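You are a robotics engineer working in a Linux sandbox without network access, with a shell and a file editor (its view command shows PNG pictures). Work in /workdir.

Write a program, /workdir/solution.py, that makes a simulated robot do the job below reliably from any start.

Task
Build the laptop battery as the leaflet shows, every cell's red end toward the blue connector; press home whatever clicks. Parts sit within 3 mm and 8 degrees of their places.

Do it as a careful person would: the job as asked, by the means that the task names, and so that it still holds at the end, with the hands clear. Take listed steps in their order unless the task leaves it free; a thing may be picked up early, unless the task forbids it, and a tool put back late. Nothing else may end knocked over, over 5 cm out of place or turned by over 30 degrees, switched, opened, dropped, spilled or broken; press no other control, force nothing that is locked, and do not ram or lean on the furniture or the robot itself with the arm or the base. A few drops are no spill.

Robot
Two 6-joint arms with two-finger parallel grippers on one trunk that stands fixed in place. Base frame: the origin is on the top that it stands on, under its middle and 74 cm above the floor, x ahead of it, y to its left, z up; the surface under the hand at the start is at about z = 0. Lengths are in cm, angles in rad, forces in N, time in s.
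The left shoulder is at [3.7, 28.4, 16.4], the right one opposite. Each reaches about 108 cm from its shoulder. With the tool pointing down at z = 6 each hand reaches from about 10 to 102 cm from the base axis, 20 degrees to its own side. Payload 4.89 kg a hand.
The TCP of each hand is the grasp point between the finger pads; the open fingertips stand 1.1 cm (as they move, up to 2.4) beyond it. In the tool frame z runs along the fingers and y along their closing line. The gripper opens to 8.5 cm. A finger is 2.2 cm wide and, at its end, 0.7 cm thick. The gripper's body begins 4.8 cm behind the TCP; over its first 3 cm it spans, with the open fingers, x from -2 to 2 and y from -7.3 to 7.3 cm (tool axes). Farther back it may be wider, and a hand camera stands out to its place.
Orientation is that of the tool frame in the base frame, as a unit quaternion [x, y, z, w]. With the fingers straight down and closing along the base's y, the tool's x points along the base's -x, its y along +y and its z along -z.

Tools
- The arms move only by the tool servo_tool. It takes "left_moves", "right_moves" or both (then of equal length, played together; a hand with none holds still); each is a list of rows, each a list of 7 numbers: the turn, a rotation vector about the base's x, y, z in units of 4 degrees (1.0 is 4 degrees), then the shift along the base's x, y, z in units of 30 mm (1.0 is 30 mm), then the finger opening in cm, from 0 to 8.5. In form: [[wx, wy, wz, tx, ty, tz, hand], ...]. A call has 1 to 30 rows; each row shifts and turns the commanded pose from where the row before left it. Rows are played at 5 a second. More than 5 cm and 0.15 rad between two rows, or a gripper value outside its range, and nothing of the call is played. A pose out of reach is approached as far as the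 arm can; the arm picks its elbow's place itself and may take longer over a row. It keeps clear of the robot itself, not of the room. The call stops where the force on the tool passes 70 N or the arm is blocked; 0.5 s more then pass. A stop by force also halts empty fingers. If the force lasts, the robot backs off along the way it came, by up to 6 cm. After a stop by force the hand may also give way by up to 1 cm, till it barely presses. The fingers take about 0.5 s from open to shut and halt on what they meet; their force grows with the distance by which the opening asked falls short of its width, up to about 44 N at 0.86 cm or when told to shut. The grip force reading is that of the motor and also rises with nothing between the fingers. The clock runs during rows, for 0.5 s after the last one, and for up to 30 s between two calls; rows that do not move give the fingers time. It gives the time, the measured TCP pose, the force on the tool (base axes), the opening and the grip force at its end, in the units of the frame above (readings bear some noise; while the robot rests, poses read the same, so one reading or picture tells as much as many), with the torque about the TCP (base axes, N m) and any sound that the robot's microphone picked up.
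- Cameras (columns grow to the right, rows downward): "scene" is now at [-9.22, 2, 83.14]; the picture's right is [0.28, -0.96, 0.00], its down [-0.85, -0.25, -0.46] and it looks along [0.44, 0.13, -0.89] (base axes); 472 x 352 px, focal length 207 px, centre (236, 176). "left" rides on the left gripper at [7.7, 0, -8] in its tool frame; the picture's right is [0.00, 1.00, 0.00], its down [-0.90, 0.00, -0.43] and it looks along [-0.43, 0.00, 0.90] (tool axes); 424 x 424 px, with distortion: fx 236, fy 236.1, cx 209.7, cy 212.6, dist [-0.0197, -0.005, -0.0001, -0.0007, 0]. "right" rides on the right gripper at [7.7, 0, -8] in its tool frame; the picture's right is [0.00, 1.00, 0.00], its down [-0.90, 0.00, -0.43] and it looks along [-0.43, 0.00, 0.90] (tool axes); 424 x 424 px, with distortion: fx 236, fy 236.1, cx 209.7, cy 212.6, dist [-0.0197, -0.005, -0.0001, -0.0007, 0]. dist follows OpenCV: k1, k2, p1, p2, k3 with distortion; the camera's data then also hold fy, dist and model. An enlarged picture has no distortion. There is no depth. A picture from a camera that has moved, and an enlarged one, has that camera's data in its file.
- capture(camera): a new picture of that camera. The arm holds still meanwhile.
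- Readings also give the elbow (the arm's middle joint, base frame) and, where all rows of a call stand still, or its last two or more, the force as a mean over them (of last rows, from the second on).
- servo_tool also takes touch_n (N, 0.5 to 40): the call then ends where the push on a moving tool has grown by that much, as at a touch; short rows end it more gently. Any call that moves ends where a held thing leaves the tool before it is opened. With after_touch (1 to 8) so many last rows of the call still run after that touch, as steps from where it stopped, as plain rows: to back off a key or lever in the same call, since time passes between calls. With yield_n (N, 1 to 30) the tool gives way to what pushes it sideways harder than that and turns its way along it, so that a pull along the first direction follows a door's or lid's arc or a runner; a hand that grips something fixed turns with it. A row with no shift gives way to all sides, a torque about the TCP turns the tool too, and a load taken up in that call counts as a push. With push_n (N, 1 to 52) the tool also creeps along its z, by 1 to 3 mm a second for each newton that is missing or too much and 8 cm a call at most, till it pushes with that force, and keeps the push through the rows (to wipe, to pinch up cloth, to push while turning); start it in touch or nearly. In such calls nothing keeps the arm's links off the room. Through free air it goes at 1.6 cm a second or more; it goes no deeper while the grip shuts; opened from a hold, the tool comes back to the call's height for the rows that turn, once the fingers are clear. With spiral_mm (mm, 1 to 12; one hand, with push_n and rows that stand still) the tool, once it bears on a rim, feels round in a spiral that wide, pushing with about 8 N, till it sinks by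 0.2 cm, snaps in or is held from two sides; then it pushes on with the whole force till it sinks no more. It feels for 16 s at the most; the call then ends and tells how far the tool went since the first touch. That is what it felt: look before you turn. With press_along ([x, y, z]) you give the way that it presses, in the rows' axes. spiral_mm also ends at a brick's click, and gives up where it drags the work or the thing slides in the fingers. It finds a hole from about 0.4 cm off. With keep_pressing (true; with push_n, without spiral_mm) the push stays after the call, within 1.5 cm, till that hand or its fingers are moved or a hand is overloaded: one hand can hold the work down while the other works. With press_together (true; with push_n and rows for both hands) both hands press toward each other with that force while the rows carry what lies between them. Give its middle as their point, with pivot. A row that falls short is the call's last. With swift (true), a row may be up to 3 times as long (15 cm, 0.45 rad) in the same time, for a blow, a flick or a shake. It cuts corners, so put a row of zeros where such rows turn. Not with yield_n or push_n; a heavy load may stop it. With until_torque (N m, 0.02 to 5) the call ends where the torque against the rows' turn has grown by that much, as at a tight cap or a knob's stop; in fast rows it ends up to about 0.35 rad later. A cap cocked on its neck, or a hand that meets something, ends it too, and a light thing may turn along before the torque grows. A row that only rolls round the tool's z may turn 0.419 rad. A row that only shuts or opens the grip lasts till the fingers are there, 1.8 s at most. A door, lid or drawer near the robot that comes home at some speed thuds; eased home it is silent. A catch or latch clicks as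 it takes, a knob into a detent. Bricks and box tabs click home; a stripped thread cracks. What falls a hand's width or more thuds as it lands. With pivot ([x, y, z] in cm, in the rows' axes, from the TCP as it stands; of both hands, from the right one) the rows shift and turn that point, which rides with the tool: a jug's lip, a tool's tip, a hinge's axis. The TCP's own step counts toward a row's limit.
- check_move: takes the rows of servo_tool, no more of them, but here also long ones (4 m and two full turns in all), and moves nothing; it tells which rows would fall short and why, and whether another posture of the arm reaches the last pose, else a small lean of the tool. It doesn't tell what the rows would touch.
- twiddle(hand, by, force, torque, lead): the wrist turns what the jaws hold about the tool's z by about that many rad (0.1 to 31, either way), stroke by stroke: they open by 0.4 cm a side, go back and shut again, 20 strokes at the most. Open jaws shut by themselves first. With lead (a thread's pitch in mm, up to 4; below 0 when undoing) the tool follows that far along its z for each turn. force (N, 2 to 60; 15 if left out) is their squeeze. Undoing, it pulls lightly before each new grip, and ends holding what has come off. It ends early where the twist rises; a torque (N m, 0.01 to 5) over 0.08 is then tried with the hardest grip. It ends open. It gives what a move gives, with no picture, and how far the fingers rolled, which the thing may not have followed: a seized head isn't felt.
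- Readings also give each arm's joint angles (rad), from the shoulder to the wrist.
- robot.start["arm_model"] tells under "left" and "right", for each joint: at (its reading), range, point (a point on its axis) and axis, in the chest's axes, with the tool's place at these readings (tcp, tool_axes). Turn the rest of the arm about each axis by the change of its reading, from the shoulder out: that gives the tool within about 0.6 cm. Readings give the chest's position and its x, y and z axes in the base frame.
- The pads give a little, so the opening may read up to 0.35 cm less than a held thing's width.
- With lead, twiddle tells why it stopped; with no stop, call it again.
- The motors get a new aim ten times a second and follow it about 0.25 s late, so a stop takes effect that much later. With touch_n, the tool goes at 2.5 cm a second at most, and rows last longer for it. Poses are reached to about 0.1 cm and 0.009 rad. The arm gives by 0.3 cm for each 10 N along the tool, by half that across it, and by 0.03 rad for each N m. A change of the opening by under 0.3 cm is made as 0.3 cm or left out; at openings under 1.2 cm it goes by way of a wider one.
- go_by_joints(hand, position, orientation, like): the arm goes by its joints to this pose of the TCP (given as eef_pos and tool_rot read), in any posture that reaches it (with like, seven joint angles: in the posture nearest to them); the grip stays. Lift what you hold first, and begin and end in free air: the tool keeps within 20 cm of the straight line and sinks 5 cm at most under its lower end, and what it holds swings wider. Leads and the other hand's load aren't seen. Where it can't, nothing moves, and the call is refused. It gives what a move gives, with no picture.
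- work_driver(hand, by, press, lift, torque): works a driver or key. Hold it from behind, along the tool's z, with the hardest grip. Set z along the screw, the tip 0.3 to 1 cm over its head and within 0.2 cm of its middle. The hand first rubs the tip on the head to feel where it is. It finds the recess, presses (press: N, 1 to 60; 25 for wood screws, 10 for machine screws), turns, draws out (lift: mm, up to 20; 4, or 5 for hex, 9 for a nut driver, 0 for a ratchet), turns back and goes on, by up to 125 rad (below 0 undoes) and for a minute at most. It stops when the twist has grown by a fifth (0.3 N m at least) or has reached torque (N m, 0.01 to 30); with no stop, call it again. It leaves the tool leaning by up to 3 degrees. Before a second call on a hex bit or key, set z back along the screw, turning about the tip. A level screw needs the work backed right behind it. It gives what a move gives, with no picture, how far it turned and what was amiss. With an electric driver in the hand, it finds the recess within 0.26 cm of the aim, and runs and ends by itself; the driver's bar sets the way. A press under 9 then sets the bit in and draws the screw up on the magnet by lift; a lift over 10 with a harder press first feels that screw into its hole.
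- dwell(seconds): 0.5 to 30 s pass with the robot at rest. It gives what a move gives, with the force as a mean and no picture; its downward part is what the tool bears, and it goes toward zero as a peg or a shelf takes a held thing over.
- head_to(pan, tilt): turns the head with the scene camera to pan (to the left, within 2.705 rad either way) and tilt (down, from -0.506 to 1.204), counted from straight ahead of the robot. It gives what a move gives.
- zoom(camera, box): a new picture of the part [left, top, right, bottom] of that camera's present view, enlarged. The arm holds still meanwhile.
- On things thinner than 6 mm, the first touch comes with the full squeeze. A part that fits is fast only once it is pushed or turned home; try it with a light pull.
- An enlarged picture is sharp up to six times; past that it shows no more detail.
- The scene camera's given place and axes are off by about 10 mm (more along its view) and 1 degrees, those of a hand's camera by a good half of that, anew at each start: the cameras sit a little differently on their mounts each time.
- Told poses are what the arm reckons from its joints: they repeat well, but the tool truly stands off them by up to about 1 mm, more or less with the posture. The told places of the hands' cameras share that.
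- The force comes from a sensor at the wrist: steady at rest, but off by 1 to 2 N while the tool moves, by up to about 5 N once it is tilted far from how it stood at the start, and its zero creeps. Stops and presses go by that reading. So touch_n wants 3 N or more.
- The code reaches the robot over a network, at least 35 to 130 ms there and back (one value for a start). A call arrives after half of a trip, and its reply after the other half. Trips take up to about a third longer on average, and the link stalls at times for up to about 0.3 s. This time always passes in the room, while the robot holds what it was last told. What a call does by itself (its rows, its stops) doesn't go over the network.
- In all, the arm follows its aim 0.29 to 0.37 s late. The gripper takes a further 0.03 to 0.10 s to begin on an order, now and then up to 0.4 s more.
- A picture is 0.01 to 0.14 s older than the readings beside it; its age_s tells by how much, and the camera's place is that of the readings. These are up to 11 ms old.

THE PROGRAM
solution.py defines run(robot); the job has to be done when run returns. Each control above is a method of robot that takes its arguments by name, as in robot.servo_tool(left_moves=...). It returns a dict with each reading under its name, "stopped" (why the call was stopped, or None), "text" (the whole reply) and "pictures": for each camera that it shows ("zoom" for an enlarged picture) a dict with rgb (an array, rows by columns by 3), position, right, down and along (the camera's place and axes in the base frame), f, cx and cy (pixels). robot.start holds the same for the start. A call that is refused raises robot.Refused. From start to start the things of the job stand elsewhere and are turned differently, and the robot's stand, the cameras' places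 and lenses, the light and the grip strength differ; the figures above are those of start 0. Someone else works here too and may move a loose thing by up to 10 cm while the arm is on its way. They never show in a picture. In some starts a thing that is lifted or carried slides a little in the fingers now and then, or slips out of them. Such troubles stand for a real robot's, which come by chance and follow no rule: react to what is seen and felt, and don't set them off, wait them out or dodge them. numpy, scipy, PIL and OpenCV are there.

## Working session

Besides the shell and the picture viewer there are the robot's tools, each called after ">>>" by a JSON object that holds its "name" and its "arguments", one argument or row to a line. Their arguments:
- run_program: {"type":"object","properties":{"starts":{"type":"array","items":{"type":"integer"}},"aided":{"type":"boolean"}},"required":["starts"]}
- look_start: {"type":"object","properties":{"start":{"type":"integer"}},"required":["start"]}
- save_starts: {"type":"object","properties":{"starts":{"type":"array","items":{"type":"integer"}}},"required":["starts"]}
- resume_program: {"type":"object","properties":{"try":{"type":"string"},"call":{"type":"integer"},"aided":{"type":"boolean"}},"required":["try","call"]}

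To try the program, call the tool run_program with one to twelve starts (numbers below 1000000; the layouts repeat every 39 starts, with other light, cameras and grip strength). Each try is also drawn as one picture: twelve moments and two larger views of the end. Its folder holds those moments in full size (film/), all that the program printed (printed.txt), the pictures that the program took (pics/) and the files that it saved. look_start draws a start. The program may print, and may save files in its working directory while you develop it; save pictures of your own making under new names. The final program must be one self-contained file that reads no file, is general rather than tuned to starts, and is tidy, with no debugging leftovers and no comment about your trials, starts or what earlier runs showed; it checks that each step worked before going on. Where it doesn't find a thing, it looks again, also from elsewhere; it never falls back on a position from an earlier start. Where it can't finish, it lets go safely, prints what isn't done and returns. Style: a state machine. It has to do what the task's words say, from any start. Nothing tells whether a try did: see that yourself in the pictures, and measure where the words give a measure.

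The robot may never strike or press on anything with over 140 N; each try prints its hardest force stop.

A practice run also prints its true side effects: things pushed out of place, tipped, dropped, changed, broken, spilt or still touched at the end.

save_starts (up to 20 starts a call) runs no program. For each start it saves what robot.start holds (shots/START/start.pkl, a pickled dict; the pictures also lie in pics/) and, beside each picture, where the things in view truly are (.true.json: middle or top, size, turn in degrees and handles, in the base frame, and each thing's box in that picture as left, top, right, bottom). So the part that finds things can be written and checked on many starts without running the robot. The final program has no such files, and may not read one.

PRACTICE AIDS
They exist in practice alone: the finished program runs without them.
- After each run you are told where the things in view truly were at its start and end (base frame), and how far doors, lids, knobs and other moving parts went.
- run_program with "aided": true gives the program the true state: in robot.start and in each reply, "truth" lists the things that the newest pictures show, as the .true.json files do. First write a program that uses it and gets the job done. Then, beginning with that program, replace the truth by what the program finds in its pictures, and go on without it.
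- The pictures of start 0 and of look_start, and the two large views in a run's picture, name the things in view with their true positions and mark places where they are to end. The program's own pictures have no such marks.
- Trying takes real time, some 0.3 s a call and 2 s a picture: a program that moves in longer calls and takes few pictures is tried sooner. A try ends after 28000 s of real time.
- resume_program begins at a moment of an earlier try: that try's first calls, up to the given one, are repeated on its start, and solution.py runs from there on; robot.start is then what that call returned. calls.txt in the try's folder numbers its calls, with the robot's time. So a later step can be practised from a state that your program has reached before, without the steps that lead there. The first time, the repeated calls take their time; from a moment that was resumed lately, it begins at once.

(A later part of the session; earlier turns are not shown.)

>>> {"name": "run_program", "arguments": {
  "starts": [167,168,169,170,171,172,173,174,175,176,177,178],
  "aided": true
}}

```text
start 167: the program ran to its end; ended at 1264 s after 1009 calls; force stops 0; side effects: none; picture: runs/049_start167/film.png
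truly, at the start (base frame, cm): cell clamp middle [31.5, -7.5, 2.0], turned -82.0 degrees; cell clamp middle [31.5, -12.7, 2.0], turned -100.0 degrees; cell clamp middle [31.5, -17.9, 2.0], turned -86.0 degrees; connector block middle [41.1, -9.0, 1.6], turned 83.0 degrees; thermal fuse middle [39.9, -20.3, 1.4], turned 126.0 degrees; upper battery shell middle [39.5, 10.5, 1.8], turned -90.0 degrees; battery leaflet middle [57.5, 4.3, 13.3], turned -88.0 degrees
truly, at the end (base frame, cm): connector block middle [30.5, -0.3, 2.5], turned 90.0 degrees; upper battery shell middle [29.9, 10.6, 2.8], turned -90.0 degrees
real 1475 s | 16 seen, off: [] | 2 notes: The cell clamp is not where it was expected. | The battery is built.

start 168: the program ran to its end; ended at 1231 s after 983 calls; force stops 0; side effects: none; picture: runs/049_start168/film.png
truly, at the start (base frame, cm): green battery cell middle [23.2, 36.0, 1.9], turned 64.0 degrees; green battery cell middle [20.2, 47.3, 0.9], turned 20.0 degrees; green battery cell middle [29.8, 31.2, 1.9], turned -88.0 degrees; green battery cell middle [38.5, 31.5, 2.0], turned 109.0 degrees; green battery cell middle [47.4, 42.3, 1.9], turned -33.0 degrees; green battery cell middle [44.2, 28.5, 1.9], turned 96.0 degrees; protection board middle [26.8, 10.5, 2.0], turned -90.0 degrees; cell clamp middle [36.5, -7.5, 2.0], turned -82.0 degrees; cell clamp middle [36.5, -12.7, 2.0], turned -100.0 degrees; cell clamp middle [36.5, -17.9, 2.0], turned -86.0 degrees; connector block middle [48.2, -7.0, 1.6], turned -33.0 degrees; thermal fuse middle [41.6, -26.7, 0.4], turned -171.0 degrees; upper battery shell middle [46.0, 10.7, 1.8], turned 93.0 degrees; battery leaflet middle [62.0,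 12.4, 13.3], turned -87.0 degrees; lower battery shell middle [34.8, 10.5, 2.2], turned -90.0 degrees; grey job board middle [35.3, 10.5, 1.0], turned -90.0 degrees
truly, at the end (base frame, cm): green battery cell middle [35.7, 11.5, 2.1], turned -90.0 degrees; green battery cell middle [35.7, 4.7, 2.1], turned -90.0 degrees; green battery cell middle [33.5, 11.5, 2.1], turned -90.0 degrees; green battery cell middle [35.7, 18.3, 2.1], turned -90.0 degrees; connector block middle [35.4, -0.3, 2.5], turned -90.0 degrees; upper battery shell middle [34.8, 10.6, 2.8], turned -90.0 degrees
real 1442 s | 16 seen, off: [] | 4 notes: pick: the cell seems to have moved | The cell is not where it was expected. | The protection board is not where it was expected. | The battery is built.

start 169: the program ran to its end; ended at 1240 s after 951 calls; force stops 0; side effects: none; picture: runs/049_start169/film.png
truly, at the start (base frame, cm): green battery cell middle [40.4, 40.0, 1.9], turned 168.0 degrees; green battery cell middle [37.1, 30.7, 1.9], turned 126.0 degrees; connector block middle [41.3, -4.9, 1.6], turned 98.0 degrees; thermal fuse middle [41.1, -20.0, 1.4], turned -3.0 degrees; upper battery shell middle [39.5, 10.5, 1.8], turned -90.0 degrees; battery leaflet middle [57.4, 8.7, 13.3], turned -89.0 degrees; lower battery shell middle [29.8, 10.5, 2.2], turned -90.0 degrees; grey job board middle [30.3, 10.5, 1.0], turned -90.0 degrees
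truly, at the end (base frame, cm): green battery cell middle [28.5, 11.4, 2.1], turned -90.0 degrees; green battery cell middle [30.7, 18.3, 2.1], turned -90.0 degrees; connector block middle [30.5, -0.3, 2.5], turned -89.0 degrees; upper battery shell middle [29.8, 10.6, 2.8], turned -90.0 degrees
real 1451 s | 16 seen, off: [] | 1 notes: The battery is built.

start 170: the program ran to its end; ended at 1227 s after 957 calls; force stops 0; side effects: none; picture: runs/049_start170/film.png
truly, at the start (base frame, cm): green battery cell middle [33.3, 52.2, 1.9], turned 14.0 degrees; green battery cell middle [46.4, 42.8, 1.9], turned 108.0 degrees; green battery cell middle [33.2, 38.7, 1.9], turned -90.0 degrees; green battery cell middle [42.5, 63.9, 0.9], turned -178.0 degrees; green battery cell middle [38.6, 38.7, 1.9], turned -90.0 degrees; cell clamp middle [36.5, 2.5, 2.0], turned -82.0 degrees; cell clamp middle [36.5, -2.7, 2.0], turned -100.0 degrees; cell clamp middle [36.5, -7.9, 2.0], turned -86.0 degrees; connector block middle [44.4, 2.6, 1.6], turned 37.0 degrees; thermal fuse middle [48.2, -6.7, 1.4], turned 103.0 degrees; upper battery shell middle [44.5, 20.5, 1.8], turned -90.0 degrees; battery leaflet middle [62.1, 17.9, 13.3], turned -91.0 degrees; lower battery shell middle [34.8, 20.5, 2.2], turned -90.0 degrees; grey job board middle [35.3, 20.5, 1.0], turned -90.0 degrees
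truly, at the end (base frame, cm): green battery cell middle [33.4, 28.4, 2.1], turned -90.0 degrees; green battery cell middle [35.6, 14.7, 2.1], turned -90.0 degrees; green battery cell middle [35.7, 28.4, 2.1], turned -90.0 degrees; green battery cell middle [33.5, 14.7, 2.1], turned -90.0 degrees; green battery cell middle [35.6, 21.5, 2.1], turned -90.0 degrees; connector block middle [35.4, 9.7, 2.5], turned -90.0 degrees; upper battery shell middle [34.8, 20.5, 2.8], turned -90.0 degrees
real 1381 s | 16 seen, off: [] | 1 notes: The battery is built.

start 171: the program ran to its end; ended at 1180 s after 882 calls; force stops 0; side effects: none; picture: runs/049_start171/film.png
truly, at the start (base frame, cm): green battery cell middle [48.4, 45.2, 1.9], turned -80.0 degrees; green battery cell middle [33.5, 33.3, 1.9], turned -147.0 degrees; green battery cell middle [41.1, 46.4, 2.1], turned -162.0 degrees; green battery cell middle [46.4, 31.1, 1.9], turned 4.0 degrees; cell clamp middle [36.5, -2.5, 2.0], turned -82.0 degrees; cell clamp middle [36.5, -7.7, 2.0], turned -100.0 degrees; cell clamp middle [36.5, -12.9, 2.0], turned -86.0 degrees; connector block middle [41.5, -6.4, 1.6], turned 38.0 degrees; thermal fuse middle [53.4, -11.0, 0.4], turned -35.0 degrees; upper battery shell middle [44.5, 15.5, 1.8], turned -90.0 degrees; battery leaflet middle [61.3, 15.5, 13.3], turned -90.0 degrees; orange cloth middle [33.8, -43.1, 1.7], its own corners [[31.4, -39.2, 0.1], [26.1, -46.9, 0.3], [36.8, -51.6, 0.1], [44.6, -34.0, 0.1]], 29% lying open; lower battery shell middle [34.8, 15.5, 2.2], turned -90.0 degrees; grey job board middle [35.3, 15.5, 1.0], turned -90.0 degrees
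truly, at the end (base frame, cm): green battery cell middle [33.6, 16.4, 2.1], turned -90.0 degrees; green battery cell middle [35.8, 23.3, 2.1], turned -90.0 degrees; green battery cell middle [33.5, 23.3, 2.1], turned -90.0 degrees; green battery cell middle [35.8, 16.4, 2.1], turned -90.0 degrees; connector block middle [35.5, 4.7, 2.5], turned -90.0 degrees; upper battery shell middle [34.9, 15.6, 2.8], turned -90.0 degrees
real 1390 s | 16 seen, off: [] | 2 notes: The thermal fuse is not where it was expected. | The battery is built.

start 172: the program ran to its end; ended at 1181 s after 959 calls; force stops 0; side effects: none; picture: runs/049_start172/film.png
truly, at the start (base frame, cm): green battery cell middle [51.9, 28.5, 0.9], turned -91.0 degrees; green battery cell middle [41.0, 39.6, 1.9], turned -91.0 degrees; green battery cell middle [42.9, 31.7, 1.9], turned -13.0 degrees; cell clamp middle [36.5, -7.5, 2.0], turned -82.0 degrees; cell clamp middle [36.5, -12.7, 2.0], turned -100.0 degrees; cell clamp middle [36.5, -17.9, 2.0], turned -86.0 degrees; connector block middle [45.7, -6.4, 1.6], turned 107.0 degrees; thermal fuse middle [45.8, -20.8, 1.4], turned -131.0 degrees; upper battery shell middle [44.5, 10.5, 1.8], turned -90.0 degrees; battery leaflet middle [62.4, 9.9, 13.3], turned -91.0 degrees; lower battery shell middle [34.8, 10.5, 2.2], turned -90.0 degrees; grey job board middle [35.3, 10.5, 1.0], turned -90.0 degrees; orange cloth middle [33.8, -48.1, 1.7], its own corners [[31.4, -44.2, 0.1], [26.1, -51.9, 0.3], [36.8, -56.6, 0.1], [44.6, -39.0, 0.1]], 29% lying open
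truly, at the end (base frame, cm): green battery cell middle [35.7, 4.6, 2.1], turned -90.0 degrees; green battery cell middle [33.5, 11.5, 2.1], turned -90.0 degrees; green battery cell middle [35.7, 18.4, 2.1], turned -90.0 degrees; connector block middle [35.4, -0.3, 2.5], turned 90.0 degrees; upper battery shell middle [34.8, 10.6, 2.8], turned -90.0 degrees
real 1414 s | 16 seen, off: [] | 1 notes: The battery is built.

start 173: the program ran to its end; ended at 1249 s after 976 calls; force stops 0; side effects: none; picture: runs/049_start173/film.png
truly, at the start (base frame, cm): green battery cell middle [18.9, 31.7, 1.9], turned -90.0 degrees; green battery cell middle [42.9, 32.1, 1.9], turned -1.0 degrees; green battery cell middle [24.6, 35.6, 1.9], turned 71.0 degrees; green battery cell middle [30.0, 26.3, 2.2], turned -168.0 degrees; green battery cell middle [34.4, 40.2, 1.7], turned -114.0 degrees; green battery cell middle [40.7, 26.4, 1.9], turned 132.0 degrees; protection board middle [21.8, 5.5, 2.0], turned -90.0 degrees; cell clamp middle [31.5, -12.5, 2.0], turned -82.0 degrees; cell clamp middle [31.5, -17.7, 2.0], turned -100.0 degrees; cell clamp middle [31.5, -22.9, 2.0], turned -86.0 degrees; connector block middle [44.8, 7.1, 1.1], turned 1.0 degrees; thermal fuse middle [49.7, -23.5, 0.4], turned 98.0 degrees; upper battery shell middle [39.5, 5.5, 1.8], turned -90.0 degrees; battery leaflet middle [57.3, 2.0, 13.3], turned -90.0 degrees; lower battery shell middle [29.8, 5.5, 2.2], turned -90.0 degrees; grey job board middle [30.3, 5.5, 1.0], turned -90.0 degrees
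truly, at the end (base frame, cm): green battery cell middle [28.5, 13.3, 2.1], turned -90.0 degrees; green battery cell middle [30.7, 6.5, 2.1], turned -90.0 degrees; connector block middle [30.5, -5.3, 2.5], turned -90.0 degrees; upper battery shell middle [29.9, 5.6, 2.8], turned -90.0 degrees
real 1442 s | 16 seen, off: [] | 4 notes: pick: the part slipped out of the fingers | The thermal fuse is not where it was expected. | The cell clamp is not where it was expected. | The battery is built.

start 174: the program ran to its end; ended at 1256 s after 927 calls; force stops 0; side effects: none; picture: runs/049_start174/film.png
truly, at the start (base frame, cm): cell clamp middle [36.5, -7.5, 2.0], turned -82.0 degrees; cell clamp middle [36.5, -12.7, 2.0], turned -100.0 degrees; cell clamp middle [36.5, -17.9, 2.0], turned -86.0 degrees; connector block middle [43.2, -7.4, 1.6], turned 107.0 degrees; thermal fuse middle [47.3, -24.6, 0.4], turned 56.0 degrees; upper battery shell middle [44.5, 10.5, 1.8], turned -90.0 degrees; battery leaflet middle [62.8, 7.6, 13.3], turned -88.0 degrees; orange cloth middle [33.8, -48.1, 1.7], its own corners [[31.4, -44.2, 0.1], [26.1, -51.9, 0.3], [36.8, -56.6, 0.1], [44.6, -39.0, 0.1]], 29% lying open
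truly, at the end (base frame, cm): connector block middle [35.5, -0.3, 2.5], turned -90.0 degrees; upper battery shell middle [34.9, 10.6, 2.8], turned -90.0 degrees
real 1403 s | 16 seen, off: [] | 1 notes: The battery is built.

start 175: the program ran to its end; ended at 1169 s after 923 calls; force stops 0; side effects: none; picture: runs/049_start175/film.png
truly, at the start (base frame, cm): green battery cell middle [20.9, 30.8, 1.9], turned 92.0 degrees; green battery cell middle [26.4, 39.2, 1.9], turned -5.0 degrees; green battery cell middle [48.6, 28.4, 0.9], turned -138.0 degrees; green battery cell middle [28.2, 23.7, 1.9], turned -90.0 degrees; green battery cell middle [33.2, 37.7, 1.9], turned -77.0 degrees; green battery cell middle [37.6, 23.7, 1.9], turned 167.0 degrees; protection board middle [21.8, 5.5, 2.0], turned -90.0 degrees; cell clamp middle [31.5, -12.5, 2.0], turned -82.0 degrees; cell clamp middle [31.5, -17.7, 2.0], turned -100.0 degrees; cell clamp middle [31.5, -22.9, 2.0], turned -86.0 degrees; connector block middle [35.6, -12.1, 1.6], turned 96.0 degrees; thermal fuse middle [40.4, -24.3, 1.4], turned -3.0 degrees; upper battery shell middle [39.5, 5.5, 1.8], turned -90.0 degrees; battery leaflet middle [56.1, -1.2, 13.3], turned -90.0 degrees
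truly, at the end (base frame, cm): green battery cell middle [28.5, 13.3, 2.1], turned -90.0 degrees; connector block middle [30.5, -5.3, 2.5], turned -90.0 degrees; upper battery shell middle [29.9, 5.6, 2.8], turned -90.0 degrees
real 1355 s | 16 seen, off: [] | 1 notes: The battery is built.

start 176: the program ran to its end; ended at 872 s after 669 calls; force stops 0; side effects: none; picture: runs/049_start176/film.png
truly, at the start (base frame, cm): green battery cell middle [19.4, 29.3, 1.9], turned 169.0 degrees; green battery cell middle [17.2, -2.8, 1.9], turned -68.0 degrees; green battery cell middle [23.2, 36.6, 2.0], turned -119.0 degrees; green battery cell middle [40.0, 25.6, 1.9], turned -113.0 degrees; green battery cell middle [27.0, 20.2, 1.9], turned 177.0 degrees; green battery cell middle [33.6, 23.7, 1.9], turned -90.0 degrees; protection board middle [21.8, 5.5, 2.0], turned -90.0 degrees; connector block middle [36.5, -11.7, 1.6], turned 146.0 degrees; thermal fuse middle [42.6, -32.8, 0.4], turned -28.0 degrees; upper battery shell middle [39.5, 5.5, 1.8], turned -90.0 degrees; battery leaflet middle [56.8, 7.0, 13.3], turned -87.0 degrees; lower battery shell middle [29.8, 5.5, 2.2], turned -90.0 degrees; grey job board middle [30.3, 5.5, 1.0], turned -90.0 degrees
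truly, at the end (base frame, cm): contact plate middle [29.6, 9.8, 2.1], turned -90.0 degrees; contact plate middle [29.6, 2.9, 2.1], turned -91.0 degrees; contact plate middle [29.6, -4.0, 2.1], turned -90.0 degrees; green battery cell middle [28.4, 6.5, 2.1], turned -90.0 degrees; green battery cell middle [30.7, 6.3, 2.1], turned -90.0 degrees; green battery cell middle [28.4, -0.4, 2.1], turned -90.0 degrees; green battery cell middle [28.4, 13.2, 2.1], turned -90.0 degrees; green battery cell middle [30.7, 13.2, 2.1], turned -90.0 degrees; green battery cell middle [30.7, -0.5, 2.1], turned -90.0 degrees; protection board middle [21.8, 5.5, 2.0], turned -90.0 degrees; cell clamp middle [31.5, -12.5, 2.0], turned -82.0 degrees; cell clamp middle [31.5, -17.7, 2.0], turned -100.0 degrees; cell clamp middle [31.5, -22.9, 2.0], turned -86.0 degrees; connector block middle [36.5, -11.7, 1.6], turned -15.0 degrees; thermal fuse middle [37.0, -16.6, 1.4], turned -113.0 degrees; upper battery shell middle [39.5, 5.5, 1.8], turned -90.0 degrees
real 866 s | 10 seen, off: [] | 5 notes: The thermal fuse is not where it was expected. | The thermal fuse is not where it was expected. | The thermal fuse at (10.9, -1.6) cm from the shell's middle could not  | Not done: thermal fuse at (10.9, -1.6) cm from the shell's middle; con

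start 177: the program ran to its end; ended at 1263 s after 1011 calls; force stops 0; side effects: none; picture: runs/049_start177/film.png
truly, at the start (base frame, cm): green battery cell middle [41.0, 35.2, 1.9], turned -42.0 degrees; green battery cell middle [33.6, 23.7, 1.9], turned -90.0 degrees; cell clamp middle [31.5, -12.5, 2.0], turned -82.0 degrees; connector block middle [43.4, -10.1, 1.6], turned 20.0 degrees; thermal fuse middle [45.6, -15.8, 0.4], turned -9.0 degrees; upper battery shell middle [39.5, 5.5, 1.8], turned -90.0 degrees; battery leaflet middle [56.3, 5.5, 13.3], turned -90.0 degrees; lower battery shell middle [29.8, 5.5, 2.2], turned -90.0 degrees; grey job board middle [30.3, 5.5, 1.0], turned -90.0 degrees
truly, at the end (base frame, cm): green battery cell middle [28.5, 6.5, 2.1], turned -90.0 degrees; green battery cell middle [30.7, -0.4, 2.1], turned -90.0 degrees; cell clamp middle [29.6, 11.3, 3.2], turned -90.0 degrees; connector block middle [30.4, -5.3, 2.5], turned -90.0 degrees; thermal fuse middle [28.2, -5.3, 2.4], turned 90.0 degrees; upper battery shell middle [29.9, 5.5, 2.8], turned -90.0 degrees
real 1504 s | 16 seen, off: [] | 3 notes: The thermal fuse is not where it was expected. | The cell clamp is not where it was expected. | The battery is built.

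start 178: the program ran to its end; ended at 1371 s after 1057 calls; force stops 0; side effects: none; picture: runs/049_start178/film.png
truly, at the start (base frame, cm): green battery cell middle [40.5, 25.0, 1.9], turned -61.0 degrees; cell clamp middle [31.5, -12.5, 2.0], turned -82.0 degrees; cell clamp middle [31.5, -17.7, 2.0], turned -100.0 degrees; cell clamp middle [31.5, -22.9, 2.0], turned -86.0 degrees; connector block middle [33.1, -9.3, 1.6], turned 103.0 degrees; thermal fuse middle [50.4, -19.9, 0.4], turned -82.0 degrees; upper battery shell middle [39.5, 5.5, 1.8], turned -90.0 degrees; battery leaflet middle [56.0, 4.6, 13.3], turned -89.0 degrees
truly, at the end (base frame, cm): green battery cell middle [30.7, -0.5, 2.1], turned -90.0 degrees; connector block middle [30.4, -5.3, 2.5], turned -90.0 degrees; upper battery shell middle [29.8, 5.6, 2.8], turned -90.0 degrees
real 1542 s | 16 seen, off: [] | 7 notes: The cell clamp is not where it was expected. | The cell clamp is not where it was expected. | The cell clamp is not where it was expected. | The battery is built.
```

```bash
cd /workdir; grep -v "^\[\|^   " runs/049_start176/trace.txt | uniq -c | tail -80; wc -l src/*
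```

```text
      1 insert: the part slipped out of the fingers
      2 The thermal fuse is not where it was expected.
      1 The thermal fuse at (10.9, -1.6) cm from the shell's middle could not be put in.
      1 Not done: thermal fuse at (10.9, -1.6) cm from the shell's middle; connector at (10.9, 0.6) cm from the shell's middle; protection board at (-0.9, 2.4) cm from the shell's middle; cell clamp at (-5.8, -0.2) cm from the shell's middle; cell clamp at (1.1, -0.2) cm from the shell's middle; cell clamp at (7.9, -0.2) cm from the shell's middle; upper shell at (0.0, 0.0) cm from the shell's middle
   137 src/a_geom.py
   332 src/b_arm.py
   213 src/c_vision.py
   175 src/d_shell.py
   653 src/e_parts.py
   173 src/f_bench.py
   869 src/g_task.py
  2552 total
```

```bash
cd /workdir; cat src/g_task.py
```

```text
# ---------------------------------------------------------------- the job

HOVER = 3.5
LANE = 5.3


def viewpoint(target, distance, zenith, azimuth, off):
    """The hand whose camera sees target from that way, off degrees from the line of the fingers."""
    rotation = turn(UP, azimuth + 180) @ turn(Y, off - zenith) @ DOWN
    sight = rotation @ vec(-np.sin(np.radians(off)), 0, np.cos(np.radians(off)))
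    return Pose(target - distance * sight - rotation @ CAMERA.p, rotation)


def backed_off(tool, distance):
    """The hand drawn back from a grip: upward, within the plane of the pads."""
    return tool.shifted(distance * square_to(UP, tool.R[:, 1]))


def shut_tips(point, across):
    """The hand that stands with its shut fingertips on a point, their breadth along across."""
    return Pose(point + UP * fingertip(0), axes(across, -UP))


def handy(arm, tool):
    """Of a pose of the hand and the same with the fingers swapped, the one that the wrist rolls to more readily."""
    return min((tool, tool @ spin(UP, 180)), key=lambda pose: abs(arm.roll(pose) - arm.roll(arm.aim) / 2))


class Crew:
    """Both arms at the bench: how they get about, look at things and handle them."""

    def __init__(self, robot):
        self.arms = self.left, self.right = Arm(robot, "left"), Arm(robot, "right")
        self.bases = [Solid(Pose(arm.base * (1, 1, 0), turn(Y, 90)), (48, 15.2, 15.2), cylinder=True) for arm in self.arms]
        self.bench = None
        self.arm = self.part = self.place = None    # the arm at work, its part, and the place that is being filled

    def other(self, arm):
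        return self.right if arm is self.left else self.left

    def things(self, arm, without=None):
        """What the arm has to keep clear of, the floor aside."""
        other = self.other(arm)
        hand = [] if other.station else hand_solids(other.pose, other.width)
        return self.bench.things(self.part if arm.grip else without) + hand

    def solids(self, arm):
        return self.bench.floor() + self.things(arm)

    # getting about

    def go(self, arm, goal, opening=OPEN):
        stops = arm.route(goal, self.solids(arm), opening)
        if stops is None:
            raise Trouble("no free way for the %s arm" % arm.name)
        arm.move(*stops, opening=opening)

    def post(self, arm, middle):
        """Where a hand waits, with a view of its half of the bench."""
        return Pose((36, middle + (27 if arm is self.left else -35), 42), turn(Y, 8) @ DOWN)

    def to_post(self, arm):
        if arm.station != "post":
            self.go(arm, self.post(arm, self.bench.board.p[1]))
            arm.station = "post"

    def make_way(self, arm, target):
        """Puts the other arm where it leaves room for this one to work at target: at its post, or else overhead."""
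        other = self.other(arm)
        wanted = "overhead" if other.side * (target[1] - self.bench.board.p[1]) > 14 else "post"
        if arm.station == "overhead":
            self.to_post(other)
            self.to_post(arm)
        if other.station == wanted or other.station and arm.grip:
            return
        if other.station == "overhead":
            self.to_post(arm)
        self.to_post(other)
        if wanted == "overhead":
            self.to_post(arm)
            self.go(other, other.posed(vec(25, 14 * other.side, 62), -UP, 0))
            other.station = "overhead"

    def low_route(self, arm, goal, by_lane=False, then=()):
        """A way for the held part that keeps low, and off the shell if asked, so that little comes of it if it slips."""
        shell = self.bench.shell
        here, there = (shell.local(tool(arm.grip.held.p)) for tool in (arm.aim, goal))
        bends = []
        if by_lane and not self.bench.over_shell(arm.part_pose.p):
            lane = LANE if here[1] > 3 else -LANE
            bends = [(np.clip(here[0], -15.5, 15.5), lane), (there[0], lane)]
        ways = []
        for gap in (3.4, 4.2):
            height = max(there[2], gap + arm.grip.kind.extent((goal @ arm.grip.held).R[2]))
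            over = [goal.shifted(shell.R @ (vec(u, v, height) - there)) for u, v in (*bends, there[:2])]
            ways.append([arm.aim.raised(max(0, height - here[2])), *over, goal])
        return arm.route(goal, self.solids(arm), then=then, ways=ways)

    # looking

    def look(self, arm, target, distance=19, zenith=6, azimuth=180, leeway=180, apart=()):
        """Brings the camera to where it sees target from about that way, and from another than the views of apart do."""
        options = [(abs(swing) / 45 + (far - 1) * 5 + abs(off - zenith) / 10 + abs(steeper) / 8,
                    viewpoint(target, distance * far, zenith + steeper, azimuth + swing, off))
                   for far, swing, steeper, off in product((1, 1.4, 2), range(-150, 181, 30), (0, 14, -12), (6, 22, 38))
                   if abs(swing) <= leeway and zenith + steeper >= 0]
        solids, asked = self.solids(arm), 0
        for _, goal in sorted(options, key=lambda option: option[0]):
            eye = goal(CAMERA.p)
            alike = any(angle_between(eye - target, view.camera.p - target) < 22 for view in apart)
            if asked > 24 or alike or goal.p[0] < 12 or self.bench.hidden(eye, target):
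                continue
            if arm.clearance(goal, OPEN, solids + self.bases, arm.load) > 1.2:
                asked += 1
                stops = arm.route(goal, solids)
                if stops:
                    arm.move(*stops, opening=OPEN)
                    return True
        return False

    def sight_shell(self, arm):
        """Measures from above its ends where the shell lies now; it can slide a little between its brackets."""
        bench = self.bench
        if bench.sighted:
            return
        self.make_way(arm, bench.shell.p)
        for distance in (19, 26):
            ends = sorted(bench.shell([(-10, 0, 1), (10, 0, 1)]), key=lambda end: np.linalg.norm(end - arm.aim.p))
            views = [self.view_of_rim(arm, end, distance) for end in ends]
            bench.follow(find_board(views, bench.board))
            shell = measure_shell(views, bench.shell)
            if shell is not None:
                bench.shell = shell
                break
        else:
            print("The shell's rim doesn't show; the next place is left to be felt for.")
        bench.sighted = True

    def view_of_rim(self, arm, end, distance):
        bench = self.bench
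        if not self.look(arm, end, distance, 3, bearing(-bench.board.R[:, 1]), 60):
            raise Trouble("no view of the shell")
        view = arm.snap(end, 12)
        loose = [part.kind.solid(arm.part_pose if arm.grip and part is self.part else part.pose) for part in bench.parts]
        view.hide(bench.fitted() + loose, 0.12)
        return view

    def look_closely(self):
        """Views of the part from above and from its sides; none if the arm can't get there."""
        arm, part, kind = self.arm, self.part, self.part.kind
        twist, views = (0, 15, -15, 8, -8)[(part.failures + self.bench.misses) % 5], []
        for zenith, azimuth, leeway in [(6, 180, 180)] + [(35, side + twist, kind.leeway) for side in kind.sides(part.pose)]:
            if not self.look(arm, part.pose.p, max(19, 0.85 * kind.field), zenith, azimuth, leeway, views):
                return []
            views.append(arm.snap(part.pose.p, kind.field + (2 if part.proven else 4)))
        return views

    def find_mark(self, pose, views):
        """The pose of the fuse or the connector with its z out of the marked face, for which it looks at the ends."""
        arm, kind = self.arm, self.part.kind
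        for sign in sorted((1, -1), key=lambda s: s * pose.R[0, 2]):
            if kind.orient(pose, views) is None and self.look(arm, pose.p, 19, 38, bearing(sign * pose.R[:, 2]), 30):
                views.append(arm.snap(pose.p, kind.field))
        return kind.named(pose, views)

    def find_top(self, pose):
        """The pose of a slab that lies flat with its z toward the top edge, for which it looks at both ends face on."""
        arm, kind, uprightness = self.arm, self.part.kind, 0
        for end in kind.ends(pose):
            tilt = angle_between(end.R[:, 2], UP)
            if self.look(arm, end.p, 15, tilt, *((bearing(end.R[:, 2]), 30) if tilt > 12 else (180, 180))):
                uprightness += kind.uprightness(end, arm.snap(end.p, 4))
        return pose if uprightness >= 0 else pose @ spin(X, 180)

    def right_way_up(self, pose, views):
        """The part's pose with its z toward what is to be its top."""
        if isinstance(self.part.kind, Block):
            return self.find_mark(pose, views)
        if isinstance(self.part.kind, Slab) and abs(pose.R[2, 2]) < 0.6:
            return self.find_top(pose)
        return pose

    # taking hold and letting go

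    def seat_for(self, grip):
        """Of the seat's poses that look alike, the one that suits the grip best, and what speaks against it; or None."""
        arm, bench, options = self.arm, self.bench, []
        for seat in bench.seats(self.place):
            tool = grip.tool_at(seat)
            if arm.clearance(tool.raised(0.3), grip.width + 1, bench.floor() + bench.leaflet_solids()) > 0.2:
                room = arm.clearance(tool, grip.width, bench.fitted((PLATE,)))
                options.append((seat, abs(arm.roll(tool)) / 240 + 4 * max(0, 0.45 - room)))
        return min(options, key=lambda option: option[1], default=None)

    def make_room(self, grip, floor, things):
        """Sets how wide the fingers open for a grip, and gives the room that they then have; 0 if they have none."""
        arm = self.arm
        for slack in grip.kind.slacks:
            grip.opening = min(OPEN, grip.width + slack)
            grip.grounded = grip.flush and arm.clearance(grip.tool, grip.opening, floor + things) < 0.08
            tool = grip.tool.raised(0.3 * grip.grounded)
            if min(arm.clearance(tool, opening, floor) for opening in (grip.width, grip.opening)) < 0.05:
                continue
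            room = min(arm.clearance(tool.shifted(rise * grip.way_out), grip.opening, things) for rise in (0, 1, HOVER))
            if room > 0.08:
                return min(room, 0.5) - (grip.kind.slacks[0] - slack) / 8
        return 0

    def any_room(self, grips):
        floor, things = self.bench.floor(), self.things(self.arm, self.part) + self.bases
        return any(grip.from_above and self.make_room(grip, floor, things) for grip in grips)

    def pushes(self):
        """Pushes that bring the part to where a grip has room, the shortest first: the hand's first pose, and its way."""
        arm, bench, pose, kind = self.arm, self.bench, self.part.pose, self.part.kind
        walls = self.things(arm, self.part) + self.bases + ([] if bench.over_board(pose.p) else bench.floor()[1:])
        body, heading = pose(kind.points), bearing(pose.R[:, np.argmax(kind.size)])
        foot = vec(*pose.p[:2], body[:, 2].min() + 0.15)
        least = np.clip(min(wall.distance(body).min() for wall in walls), -0.1, 0.2) - 0.1
        for length, askew, side in product((2, 4, 5, 7, 11), (0, 6, -6, 12, -12, 22, -22), (0, 90, 180, 270)):
            axis, way = (turn(UP, heading + side + degrees) @ X for degrees in (0, askew))
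            path, goal = np.linspace(0, length, 2 * length + 1)[:, None] * way, pose.shifted(length * way)
            swept = np.vstack(body + path[:, None])
            if bench.ground(goal.p + 2 * way) != bench.ground(pose.p) or any(wall.distance(swept).min() < least for wall in walls):
                continue
            behind = foot - axis * (kind.extent(axis @ pose.R) + 1.6)
            hands = (tips for aside in (0, 0.5, -0.5, 1, -1) for tips in sorted(
                (shut_tips(behind + aside * np.cross(UP, axis), turn(UP, degrees) @ axis) for degrees in (0, 90, 180, 270)),
                key=lambda tips: abs(arm.roll(tips))))
            tips = next((tips for tips in hands if all(arm.clearance(tips.shifted(shift), 0, walls) > 0.05 for shift in path[::2])), None)
            if tips and self.any_room(kind.grips(goal, self.place)):
                yield tips, (length + 0.5) * way

    def roomy(self, grips, without):
        """Those of the grips that have room, the most natural first, each with what speaks against it."""
        arm = self.arm
        floor, things = self.bench.floor(), self.things(arm, without) + self.bases
        for cost, grip in sorted(((g.cost + abs(arm.roll(g.tool)) / 120, g) for g in grips if g.from_above), key=lambda option: option[0]):
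            choice = self.seat_for(grip) if grip.purpose == "fit" and without is self.part else (None, 0)
            room = choice and self.make_room(grip, floor, things)
            if room:
                yield cost + choice[1] - 3 * room, grip

    def plan_grip(self, grips, without, passed_over=0):
        """The best of the grips that has room and is in reach, with the way to it; or None."""
        arm, options = self.arm, self.roomy(grips, without)
        best = sorted(islice(options, 17), key=lambda option: option[0])
        first = min(passed_over, len(best) // 2)
        for _, grip in chain(best[first:], best[:first], islice(options, passed_over % 3, None, 3)):
            hover = grip.tool.shifted(HOVER * grip.way_out)
            grip.stops = arm.route(hover, self.solids(arm), grip.opening, then=[grip.tool, hover])
            if grip.stops:
                return grip
        return None

    def aim_again(self, grip):
        """Corrects the grip by a look from just above the part, which somebody may also have moved meanwhile."""
        arm, part, kind = self.arm, self.part, self.part.kind
        view = arm.snap(part.pose.p, kind.field)
        pose, support = fit(kind, part.pose, [view], vec(0.15, 0.15, 0.01, 0.1, 0.1, 3), reach=0.35)
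        if support < 0.3 or pose.cm_from(part.pose) > 0.3 or kind.astray(part.pose, view):
            if part.doubted is None or part.doubted.cm_from(part.pose) > 0.2:
                part.doubted = part.pose
                raise Trouble("the %s seems to have moved" % kind.name)
            return
        if kind.size[0] > 10:
            pose = pose.shifted(-part.pose.local(pose.p)[0] * pose.R[:, 0])
        grip.part_pose, part.pose = pose @ part.pose.inverse() @ grip.part_pose, pose

    def take(self, grip):
        """Comes down from over the part, shuts the fingers on it, and notes where it sits in them."""
        arm, kind = self.arm, grip.kind
        arm.move(grip.tool.shifted(2.2 * grip.way_out), step=1.0)
        if grip.grounded:
            touched = arm.feel(grip.tool.raised(-0.25), 4, fast_for=1.5)
        else:
            touched = arm.feel(grip.tool, 5, step=0.25, fast_for=1.0)
        if touched and arm.pose.p[2] - grip.tool.p[2] > (0.4 if grip.grounded else 0.2):
            raise Trouble("the fingers met something on the way to the %s" % kind.name)
< truncated lines 282-579 >
...()
            if not views:
                continue
            pose, support = kind.recognise(part, views, bench)
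            if support < (0.36 if bench.over_shell(pose.p) else 0.45):
                print("The %s is not where it was expected." % kind.name)
                bench.strike_off(part)
                self.lost = part.pose.p
                self.place.tries -= bench.wanted(kind) <= 0
                return "choose"
            bench.update(part, self.right_way_up(pose, views))
            bench.note_neighbours(part, views)
            place, seat = bench.place_of(part)
            if part.inverted:
                part.pose = (seat or part.pose) @ spin(X, 180)
            elif place and not part.pressed and kind is self.place.kind:
                place.snaps_before = self.place.snaps_before
                self.place, part.pose = place, seat
                return "press"
            fitting = kind is self.place.kind and bench.sighted
            self.grip = self.plan_grip(kind.grips(part.pose, self.place) if fitting else kind.moving_grips(part.pose), part, part.failures)
            if self.grip:
                return "clear_way" if part.failures % 6 == 4 else "pick"
        return "clear_way"

    def clear_way(self):
        """No grip has room, or none works: takes another part first, or moves a neighbour away, or pushes this one into the open."""
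        part = self.part
        part.failures += 1
        if part.failures == 1 or part.kind is not self.place.kind:
            return "choose"
        neighbours = [other for other in self.bench.neighbours(part) if other.kind not in (PLATE, CIRCUIT)]
        if neighbours and part.failures % 2 == 0:
            self.part = min(neighbours, key=lambda other: (other.failures, other.pose.cm_from(part.pose)))
            return "examine"
        return "nudge" if part.proven else "choose"

    def nudge(self):
        """Pushes the part along with the shut fingertips, to where there is room to take it."""
        bench, part = self.bench, self.part
        self.arm = arm = self.left if part.pose.p[1] - bench.board.p[1] > 14 else self.right
        self.make_way(arm, part.pose.p)
        for tips, way in islice(self.pushes(), 6):
            stops = arm.route(tips.raised(3), self.solids(arm), 0, then=[tips, tips.shifted(way)])
            if stops:
                arm.move(*stops, opening=0)
                bench.sighted = bench.sighted and not bench.over_shell(part.pose.p, 5)
                if arm.feel(tips.raised(-0.2), 4, fast_for=2.0) and arm.pose.p[2] > tips.p[2] + 0.2:
                    raise Trouble("the fingers met something beside the %s" % part.kind.name)
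                arm.feel(arm.aim.shifted(way), 10, step=0.3)
                part.pose = part.pose.shifted(unit(way) * max(0, (arm.pose.p - tips.p) @ unit(way) - 0.5))
                part.proven = part.pressed = False
                arm.move(arm.aim.shifted(-0.4 * unit(way)), arm.aim.shifted(-0.4 * unit(way)).raised(HOVER), step=1.0)
                break
        return "choose"

    def pick(self):
        """Takes the part, from where it lies or from the other hand."""
        arm, part, grip = self.arm, self.part, self.grip
        giver = self.other(arm)
        arm.move(*grip.stops, opening=grip.opening)
        self.aim_again(grip)
        part.failures += 1
        self.take(grip)
        part.failures -= 1
        part.pressed, arm.grip = False, grip
        if giver.grip:
            opening, giver.grip = giver.grip.opening, None
            giver.set_fingers(opening)
            giver.move(giver.aim.shifted(-2 * giver.aim.R[:, 2]), step=0.5)
            giver.move(giver.aim.shifted(-6 * giver.aim.R[:, 2]), step=1.5)
            self.to_post(giver)
        else:
            self.bench.sighted = self.bench.sighted and not self.bench.over_shell(part.pose.p, 1)
            if arm.feel(arm.aim.shifted(1.2 * grip.way_out), 18, step=0.3):
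                self.let_go(arm, grip.opening)
                raise Trouble("the %s is caught" % part.kind.name)
            arm.move(arm.aim.shifted(1.8 * grip.way_out), step=1.0)
        return {"fit": "insert", "pass": "hand_over"}.get(grip.purpose, "set_aside")

    def hand_over(self):
        """Holds a slab that lay flat out to the other hand, which is to take it by its top."""
        giver, taker, bench, part, kind = self.arm, self.other(self.arm), self.bench, self.part, self.part.kind
        toward = giver.side * bench.board.R[:, 0]
        approach = turn(np.cross(toward, UP), 52) @ -UP
        solids, options = self.solids(giver) + self.bases, []
        for (u, v), sign in product(Bench.CLEARINGS, (1, -1)):
            tool = Pose((0, 0, 0), axes(sign * bench.board.R[:, 1], approach))
            tool = tool.shifted(bench.board((u, v, 4.6)) - tool(giver.grip.held.p))
            takes = [grip.tool for grip in kind.fitting_grips(tool @ giver.grip.held, self.place) if grip.from_above]
            if giver.clearance(tool, giver.width, solids, giver.load) > 1 and any(taker.clearance(t, 6, solids) > 1.5 for t in takes):
                options.append((tool.cm_from(giver.aim) / 15 + abs(giver.roll(tool)) / 90 + abs(u - 14) / 10, tool))
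        options.sort(key=lambda option: option[0])
        stops = next(filter(None, (self.low_route(giver, tool) for _, tool in options[2 * part.failures:] or options)), None)
        part.failures += 1
        if stops is None:
            raise Trouble("no room to hand the %s over" % kind.name)
        giver.move(*stops, step=2.5)
        part.pose = giver.part_pose
        self.to_post(taker)
        self.arm, views = taker, []
        for swing in (-25, 25) if kind is PLATE else ():
            if self.look(taker, part.pose.p, 19, 60, bearing(toward) + swing, 30, views):
                views.append(taker.snap(part.pose.p, kind.field))
        pose, support = fit(kind, part.pose, views, vec(0.3, 0.2, 0.3, 6, 5, 2), giver.pose.R, 0.5)
        part.pose = pose if support > 0.3 else part.pose
        self.grip = self.plan_grip(kind.fitting_grips(part.pose, self.place), part)
        if self.grip is None:
            raise Trouble("the other hand cannot take the %s" % kind.name)
        part.failures -= 1
        return "pick"

    def set_aside(self):
        """Puts the part down on a clear stretch of the board, rolled over if the grip is for that."""
        arm, part, grip = self.arm, self.part, self.arm.grip
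        wanted = part.kind is self.place.kind
        spots = self.clear_spots(grip)
        spots = spots[min(3 * part.failures, len(spots) // 2):][:30]
        part.failures += 1
        for tool in chain(filter(self.workable, spots) if wanted and grip.purpose == "move" else (), spots):
            stops = self.low_route(arm, tool.raised(3), then=[tool])
            if stops and self.is_free(tool, stops):
                self.put_down(arm, 3.4)
                part.failures, part.inverted = 0, part.inverted and grip.purpose != "roll"
                return "examine" if wanted and grip.purpose == "roll" else "choose"
        self.put_down(arm, arm.part_pose.p[2] - self.bench.ground(arm.part_pose.p))
        raise Trouble("no room to put the %s aside" % part.kind.name)

    # putting it in

    def insert(self):
        """Carries the part to its place and lowers it in by feel."""
        arm, bench, part, kind = self.arm, self.bench, self.part, self.part.kind
        for _ in range(2):
            self.sight_shell(arm)
            seat = (self.seat_for(arm.grip) or [None])[0]
            stops = seat and self.low_route(arm, arm.grip.tool_at(seat).raised(kind.entry + 1.2), kind.size[0] < 10)
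            if not stops:
                raise Trouble("no way to the place of the %s" % kind.name)
            arm.move(*stops, step=2.5)
            self.check_hold()
            bench.sighted = False
            if self.feel_in(seat):
                part.pose = seat
                self.let_go(arm, arm.grip.width + kind.release)
                return "press"
            arm.move(arm.aim.raised(2), step=1.0)
            if kind is COVER:
                break
        part.failures += 1
        raise Trouble("the %s does not go in" % kind.name)

    def press(self):
        """Feels with shut fingers how high the part stands, and presses it home where it is made to snap or sits tight."""
        arm, part, kind = self.arm, self.part, self.part.kind
        self.heights = []
        for x in kind.press_points:
            tips = self.tips_on(x)
            self.go(arm, tips.raised(2.5), 0)
            self.bench.sighted = False
            height = self.height_under(arm, tips)
            force = 52 if kind.snaps and not self.snapped else 20 if height > 0.12 else 0
            if force and -0.4 < height < kind.caught + 0.25:
                arm.push(force, tips.p[2] - 0.4)
                arm.move(tips.raised(height + 0.7), step=0.5)
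                height = self.height_under(arm, tips)
            self.heights.append(height)
            arm.move(tips.raised(2.5), step=1.0)
        part.pressed = True
        return "check"

    def check(self):
        """Judges whether the part is home: by its snap, by how high it stands, and by sight where it has play."""
        arm, bench, place, part, kind = self.arm, self.bench, self.place, self.part, self.part.kind
        home = all(abs(height) < 0.28 for height in self.heights)
        if kind.snaps:
            home = self.snapped
            part.inverted = kind is CLAMP and not home and abs(self.heights[0]) < 0.12
        elif home and kind.play is not None:
            twin = bench.shell.inverse() @ part.pose
            self.sight_shell(arm)
            seat = bench.shell @ twin
            if not self.look(arm, seat.p, 19, 3, bearing(-bench.board.R[:, 1]), 60):
                raise Trouble("no view of the %s" % kind.name)
            view = arm.snap(seat.p, kind.field)
            part.pose, support = fit(kind, seat, [view], vec(0.3, 0.2, 0.01, 0.5, 0.5, 3), seat.R, 0.5)
            off = np.abs(seat.local(part.pose.p)[:2])
            home = np.all(off < kind.play) and part.pose.degrees_from(seat) < 6 and support > (0.4 if kind is CIRCUIT else 0.6)
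            if home and kind is CIRCUIT and place.corrections < 3:
                part.pose = seat.shifted(kind.overhang(view, seat) * seat.R[:, 1])
                if part.pose.cm_from(seat) > 0.125:
                    return "prop_up"
        if home:
            place.filled = True
            bench.parts.remove(part)
        else:
            print("The %s is not home." % kind.name)
            part.proven = False
        return "choose"

    def prop_up(self):
        """Sets the shut fingertips on the top edge of the protection board, which leans in its channel, and draws it upright."""
        arm, bench, part = self.arm, self.bench, self.part
        self.place.corrections += 1
        back = -1.3 * bench.seats(self.place)[0].local(part.pose.p)[1] * bench.shell.R[:, 1]
        tips = self.tips_on(0)
        self.go(arm, tips.raised(2.5), 0)
        bench.sighted = False
        self.height_under(arm, tips)
        pressing = arm.aim.raised(-0.1)
        arm.play([pressing] + arm.sweep(pressing, pressing.shifted(back), step=0.08) + [pressing.shifted(back)] * 2)
        arm.move(arm.aim.raised(0.5), step=0.15)
        arm.move(arm.aim.raised(2), step=1.0)
        part.pose = min(bench.seats(self.place), key=part.pose.degrees_from)
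        return "check"

    def inspect(self):
        """Looks along a contact plate in the shell to see whether it has come to lean, or has left its slot."""
        self.arm = arm = self.right
        bench, plate = self.bench, self.place.upright[0]
        self.sight_shell(arm)
        self.make_way(arm, bench.shell.p)
        seat = bench.seats(plate)[0]
        if plate.corrections < 5 and self.look(arm, seat((0, -1.3, 0.5)), 17, 45, bearing(-bench.shell.R[:, 1]), 0):
            pose, support = STANDING_PLATE.measure(seat, [arm.snap(seat((0, -1.0, 0.6)), 5.5)])
            if support < 0.5:
                plate.filled, plate.corrections = False, plate.corrections + 3
                bench.parts.append(Part(PLATE, seat))
                return "choose"
            self.lean = np.degrees(np.arcsin(pose.R[:, 2] @ seat.R[:, 0]))
            if abs(self.lean) > 4.5:
                plate.corrections += 1
                return "straighten"
        self.place.upright.pop(0)
        return "choose"

    def straighten(self):
        """Sets the open fingers astride the leaning plate's near top corner, which stands clear, and pushes it upright."""
        arm, bench = self.arm, self.bench
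        seat = bench.seats(self.place.upright[0])[0]
        tips = handy(arm, shut_tips(seat((0, -1.9 - PAD_HALF, 0.58)), seat.R[:, 1]))
        self.go(arm, tips.raised(2.5), 1.5)
        bench.sighted = False
        arm.feel(tips, 4, fast_for=1.6)
        if arm.pose.p[2] < tips.p[2] + 0.15:
            pushed = tips.shifted(-np.sign(self.lean) * arm.width / 2 * seat.R[:, 0])
            arm.feel(pushed, 4, step=0.08)
            arm.move(tips, step=0.15)
        arm.move(tips.raised(2.5), step=0.7)
        return "choose"

    # trouble and the end

    def recover(self):
        """Backs the hands off and sees what they still hold, so that the job can be taken up again from what is seen."""
        held = any(arm.grip for arm in self.arms)
        for arm in sorted(self.arms, key=lambda arm: arm.grip is not None):
            if not arm.is_at(arm.aim, 0.2, 1):
                arm.play(arm.sweep(arm.aim, arm.pose, step=1.0))
            if arm.grip:
                arm.set_fingers(0)
                if not arm.has(arm.grip):
                    self.note_fall(arm.part_pose)
                    arm.grip = None
            if arm.station is None and arm.pose.p[2] < TRAVEL_HEIGHT + 3:
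                if arm.grip is None:
                    arm.set_fingers(max(arm.opening, arm.width + 0.6))
                outward = square_to(arm.aim.p - arm.base, UP) * max(0, 2.5 - arm.elbow_room(arm.aim))
                arm.feel(backed_off(arm.aim, 2.5).shifted(outward), 20, step=0.4)
        if self.bench is None:
            return "survey"
        self.bench.sighted = False
        holder = next((arm for arm in self.arms if arm.grip), None)
        if holder:
            self.to_post(self.other(holder))
            self.arm = holder
            return "set_aside"
        return "examine" if held else "choose" if self.place else "calibrate"

    def leave(self):
        """Puts down what is still held and takes both hands clear of the work."""
        if self.bench is not None:
            for arm in sorted(self.arms, key=lambda arm: (arm.grip is None, arm.station == "overhead")):
                if arm.grip:
                    self.put_down(arm, arm.part_pose.p[2] - self.bench.ground(arm.part_pose.p))
                self.to_post(arm)
        return "end"


def run(robot):
    Assembly(robot).run()
```

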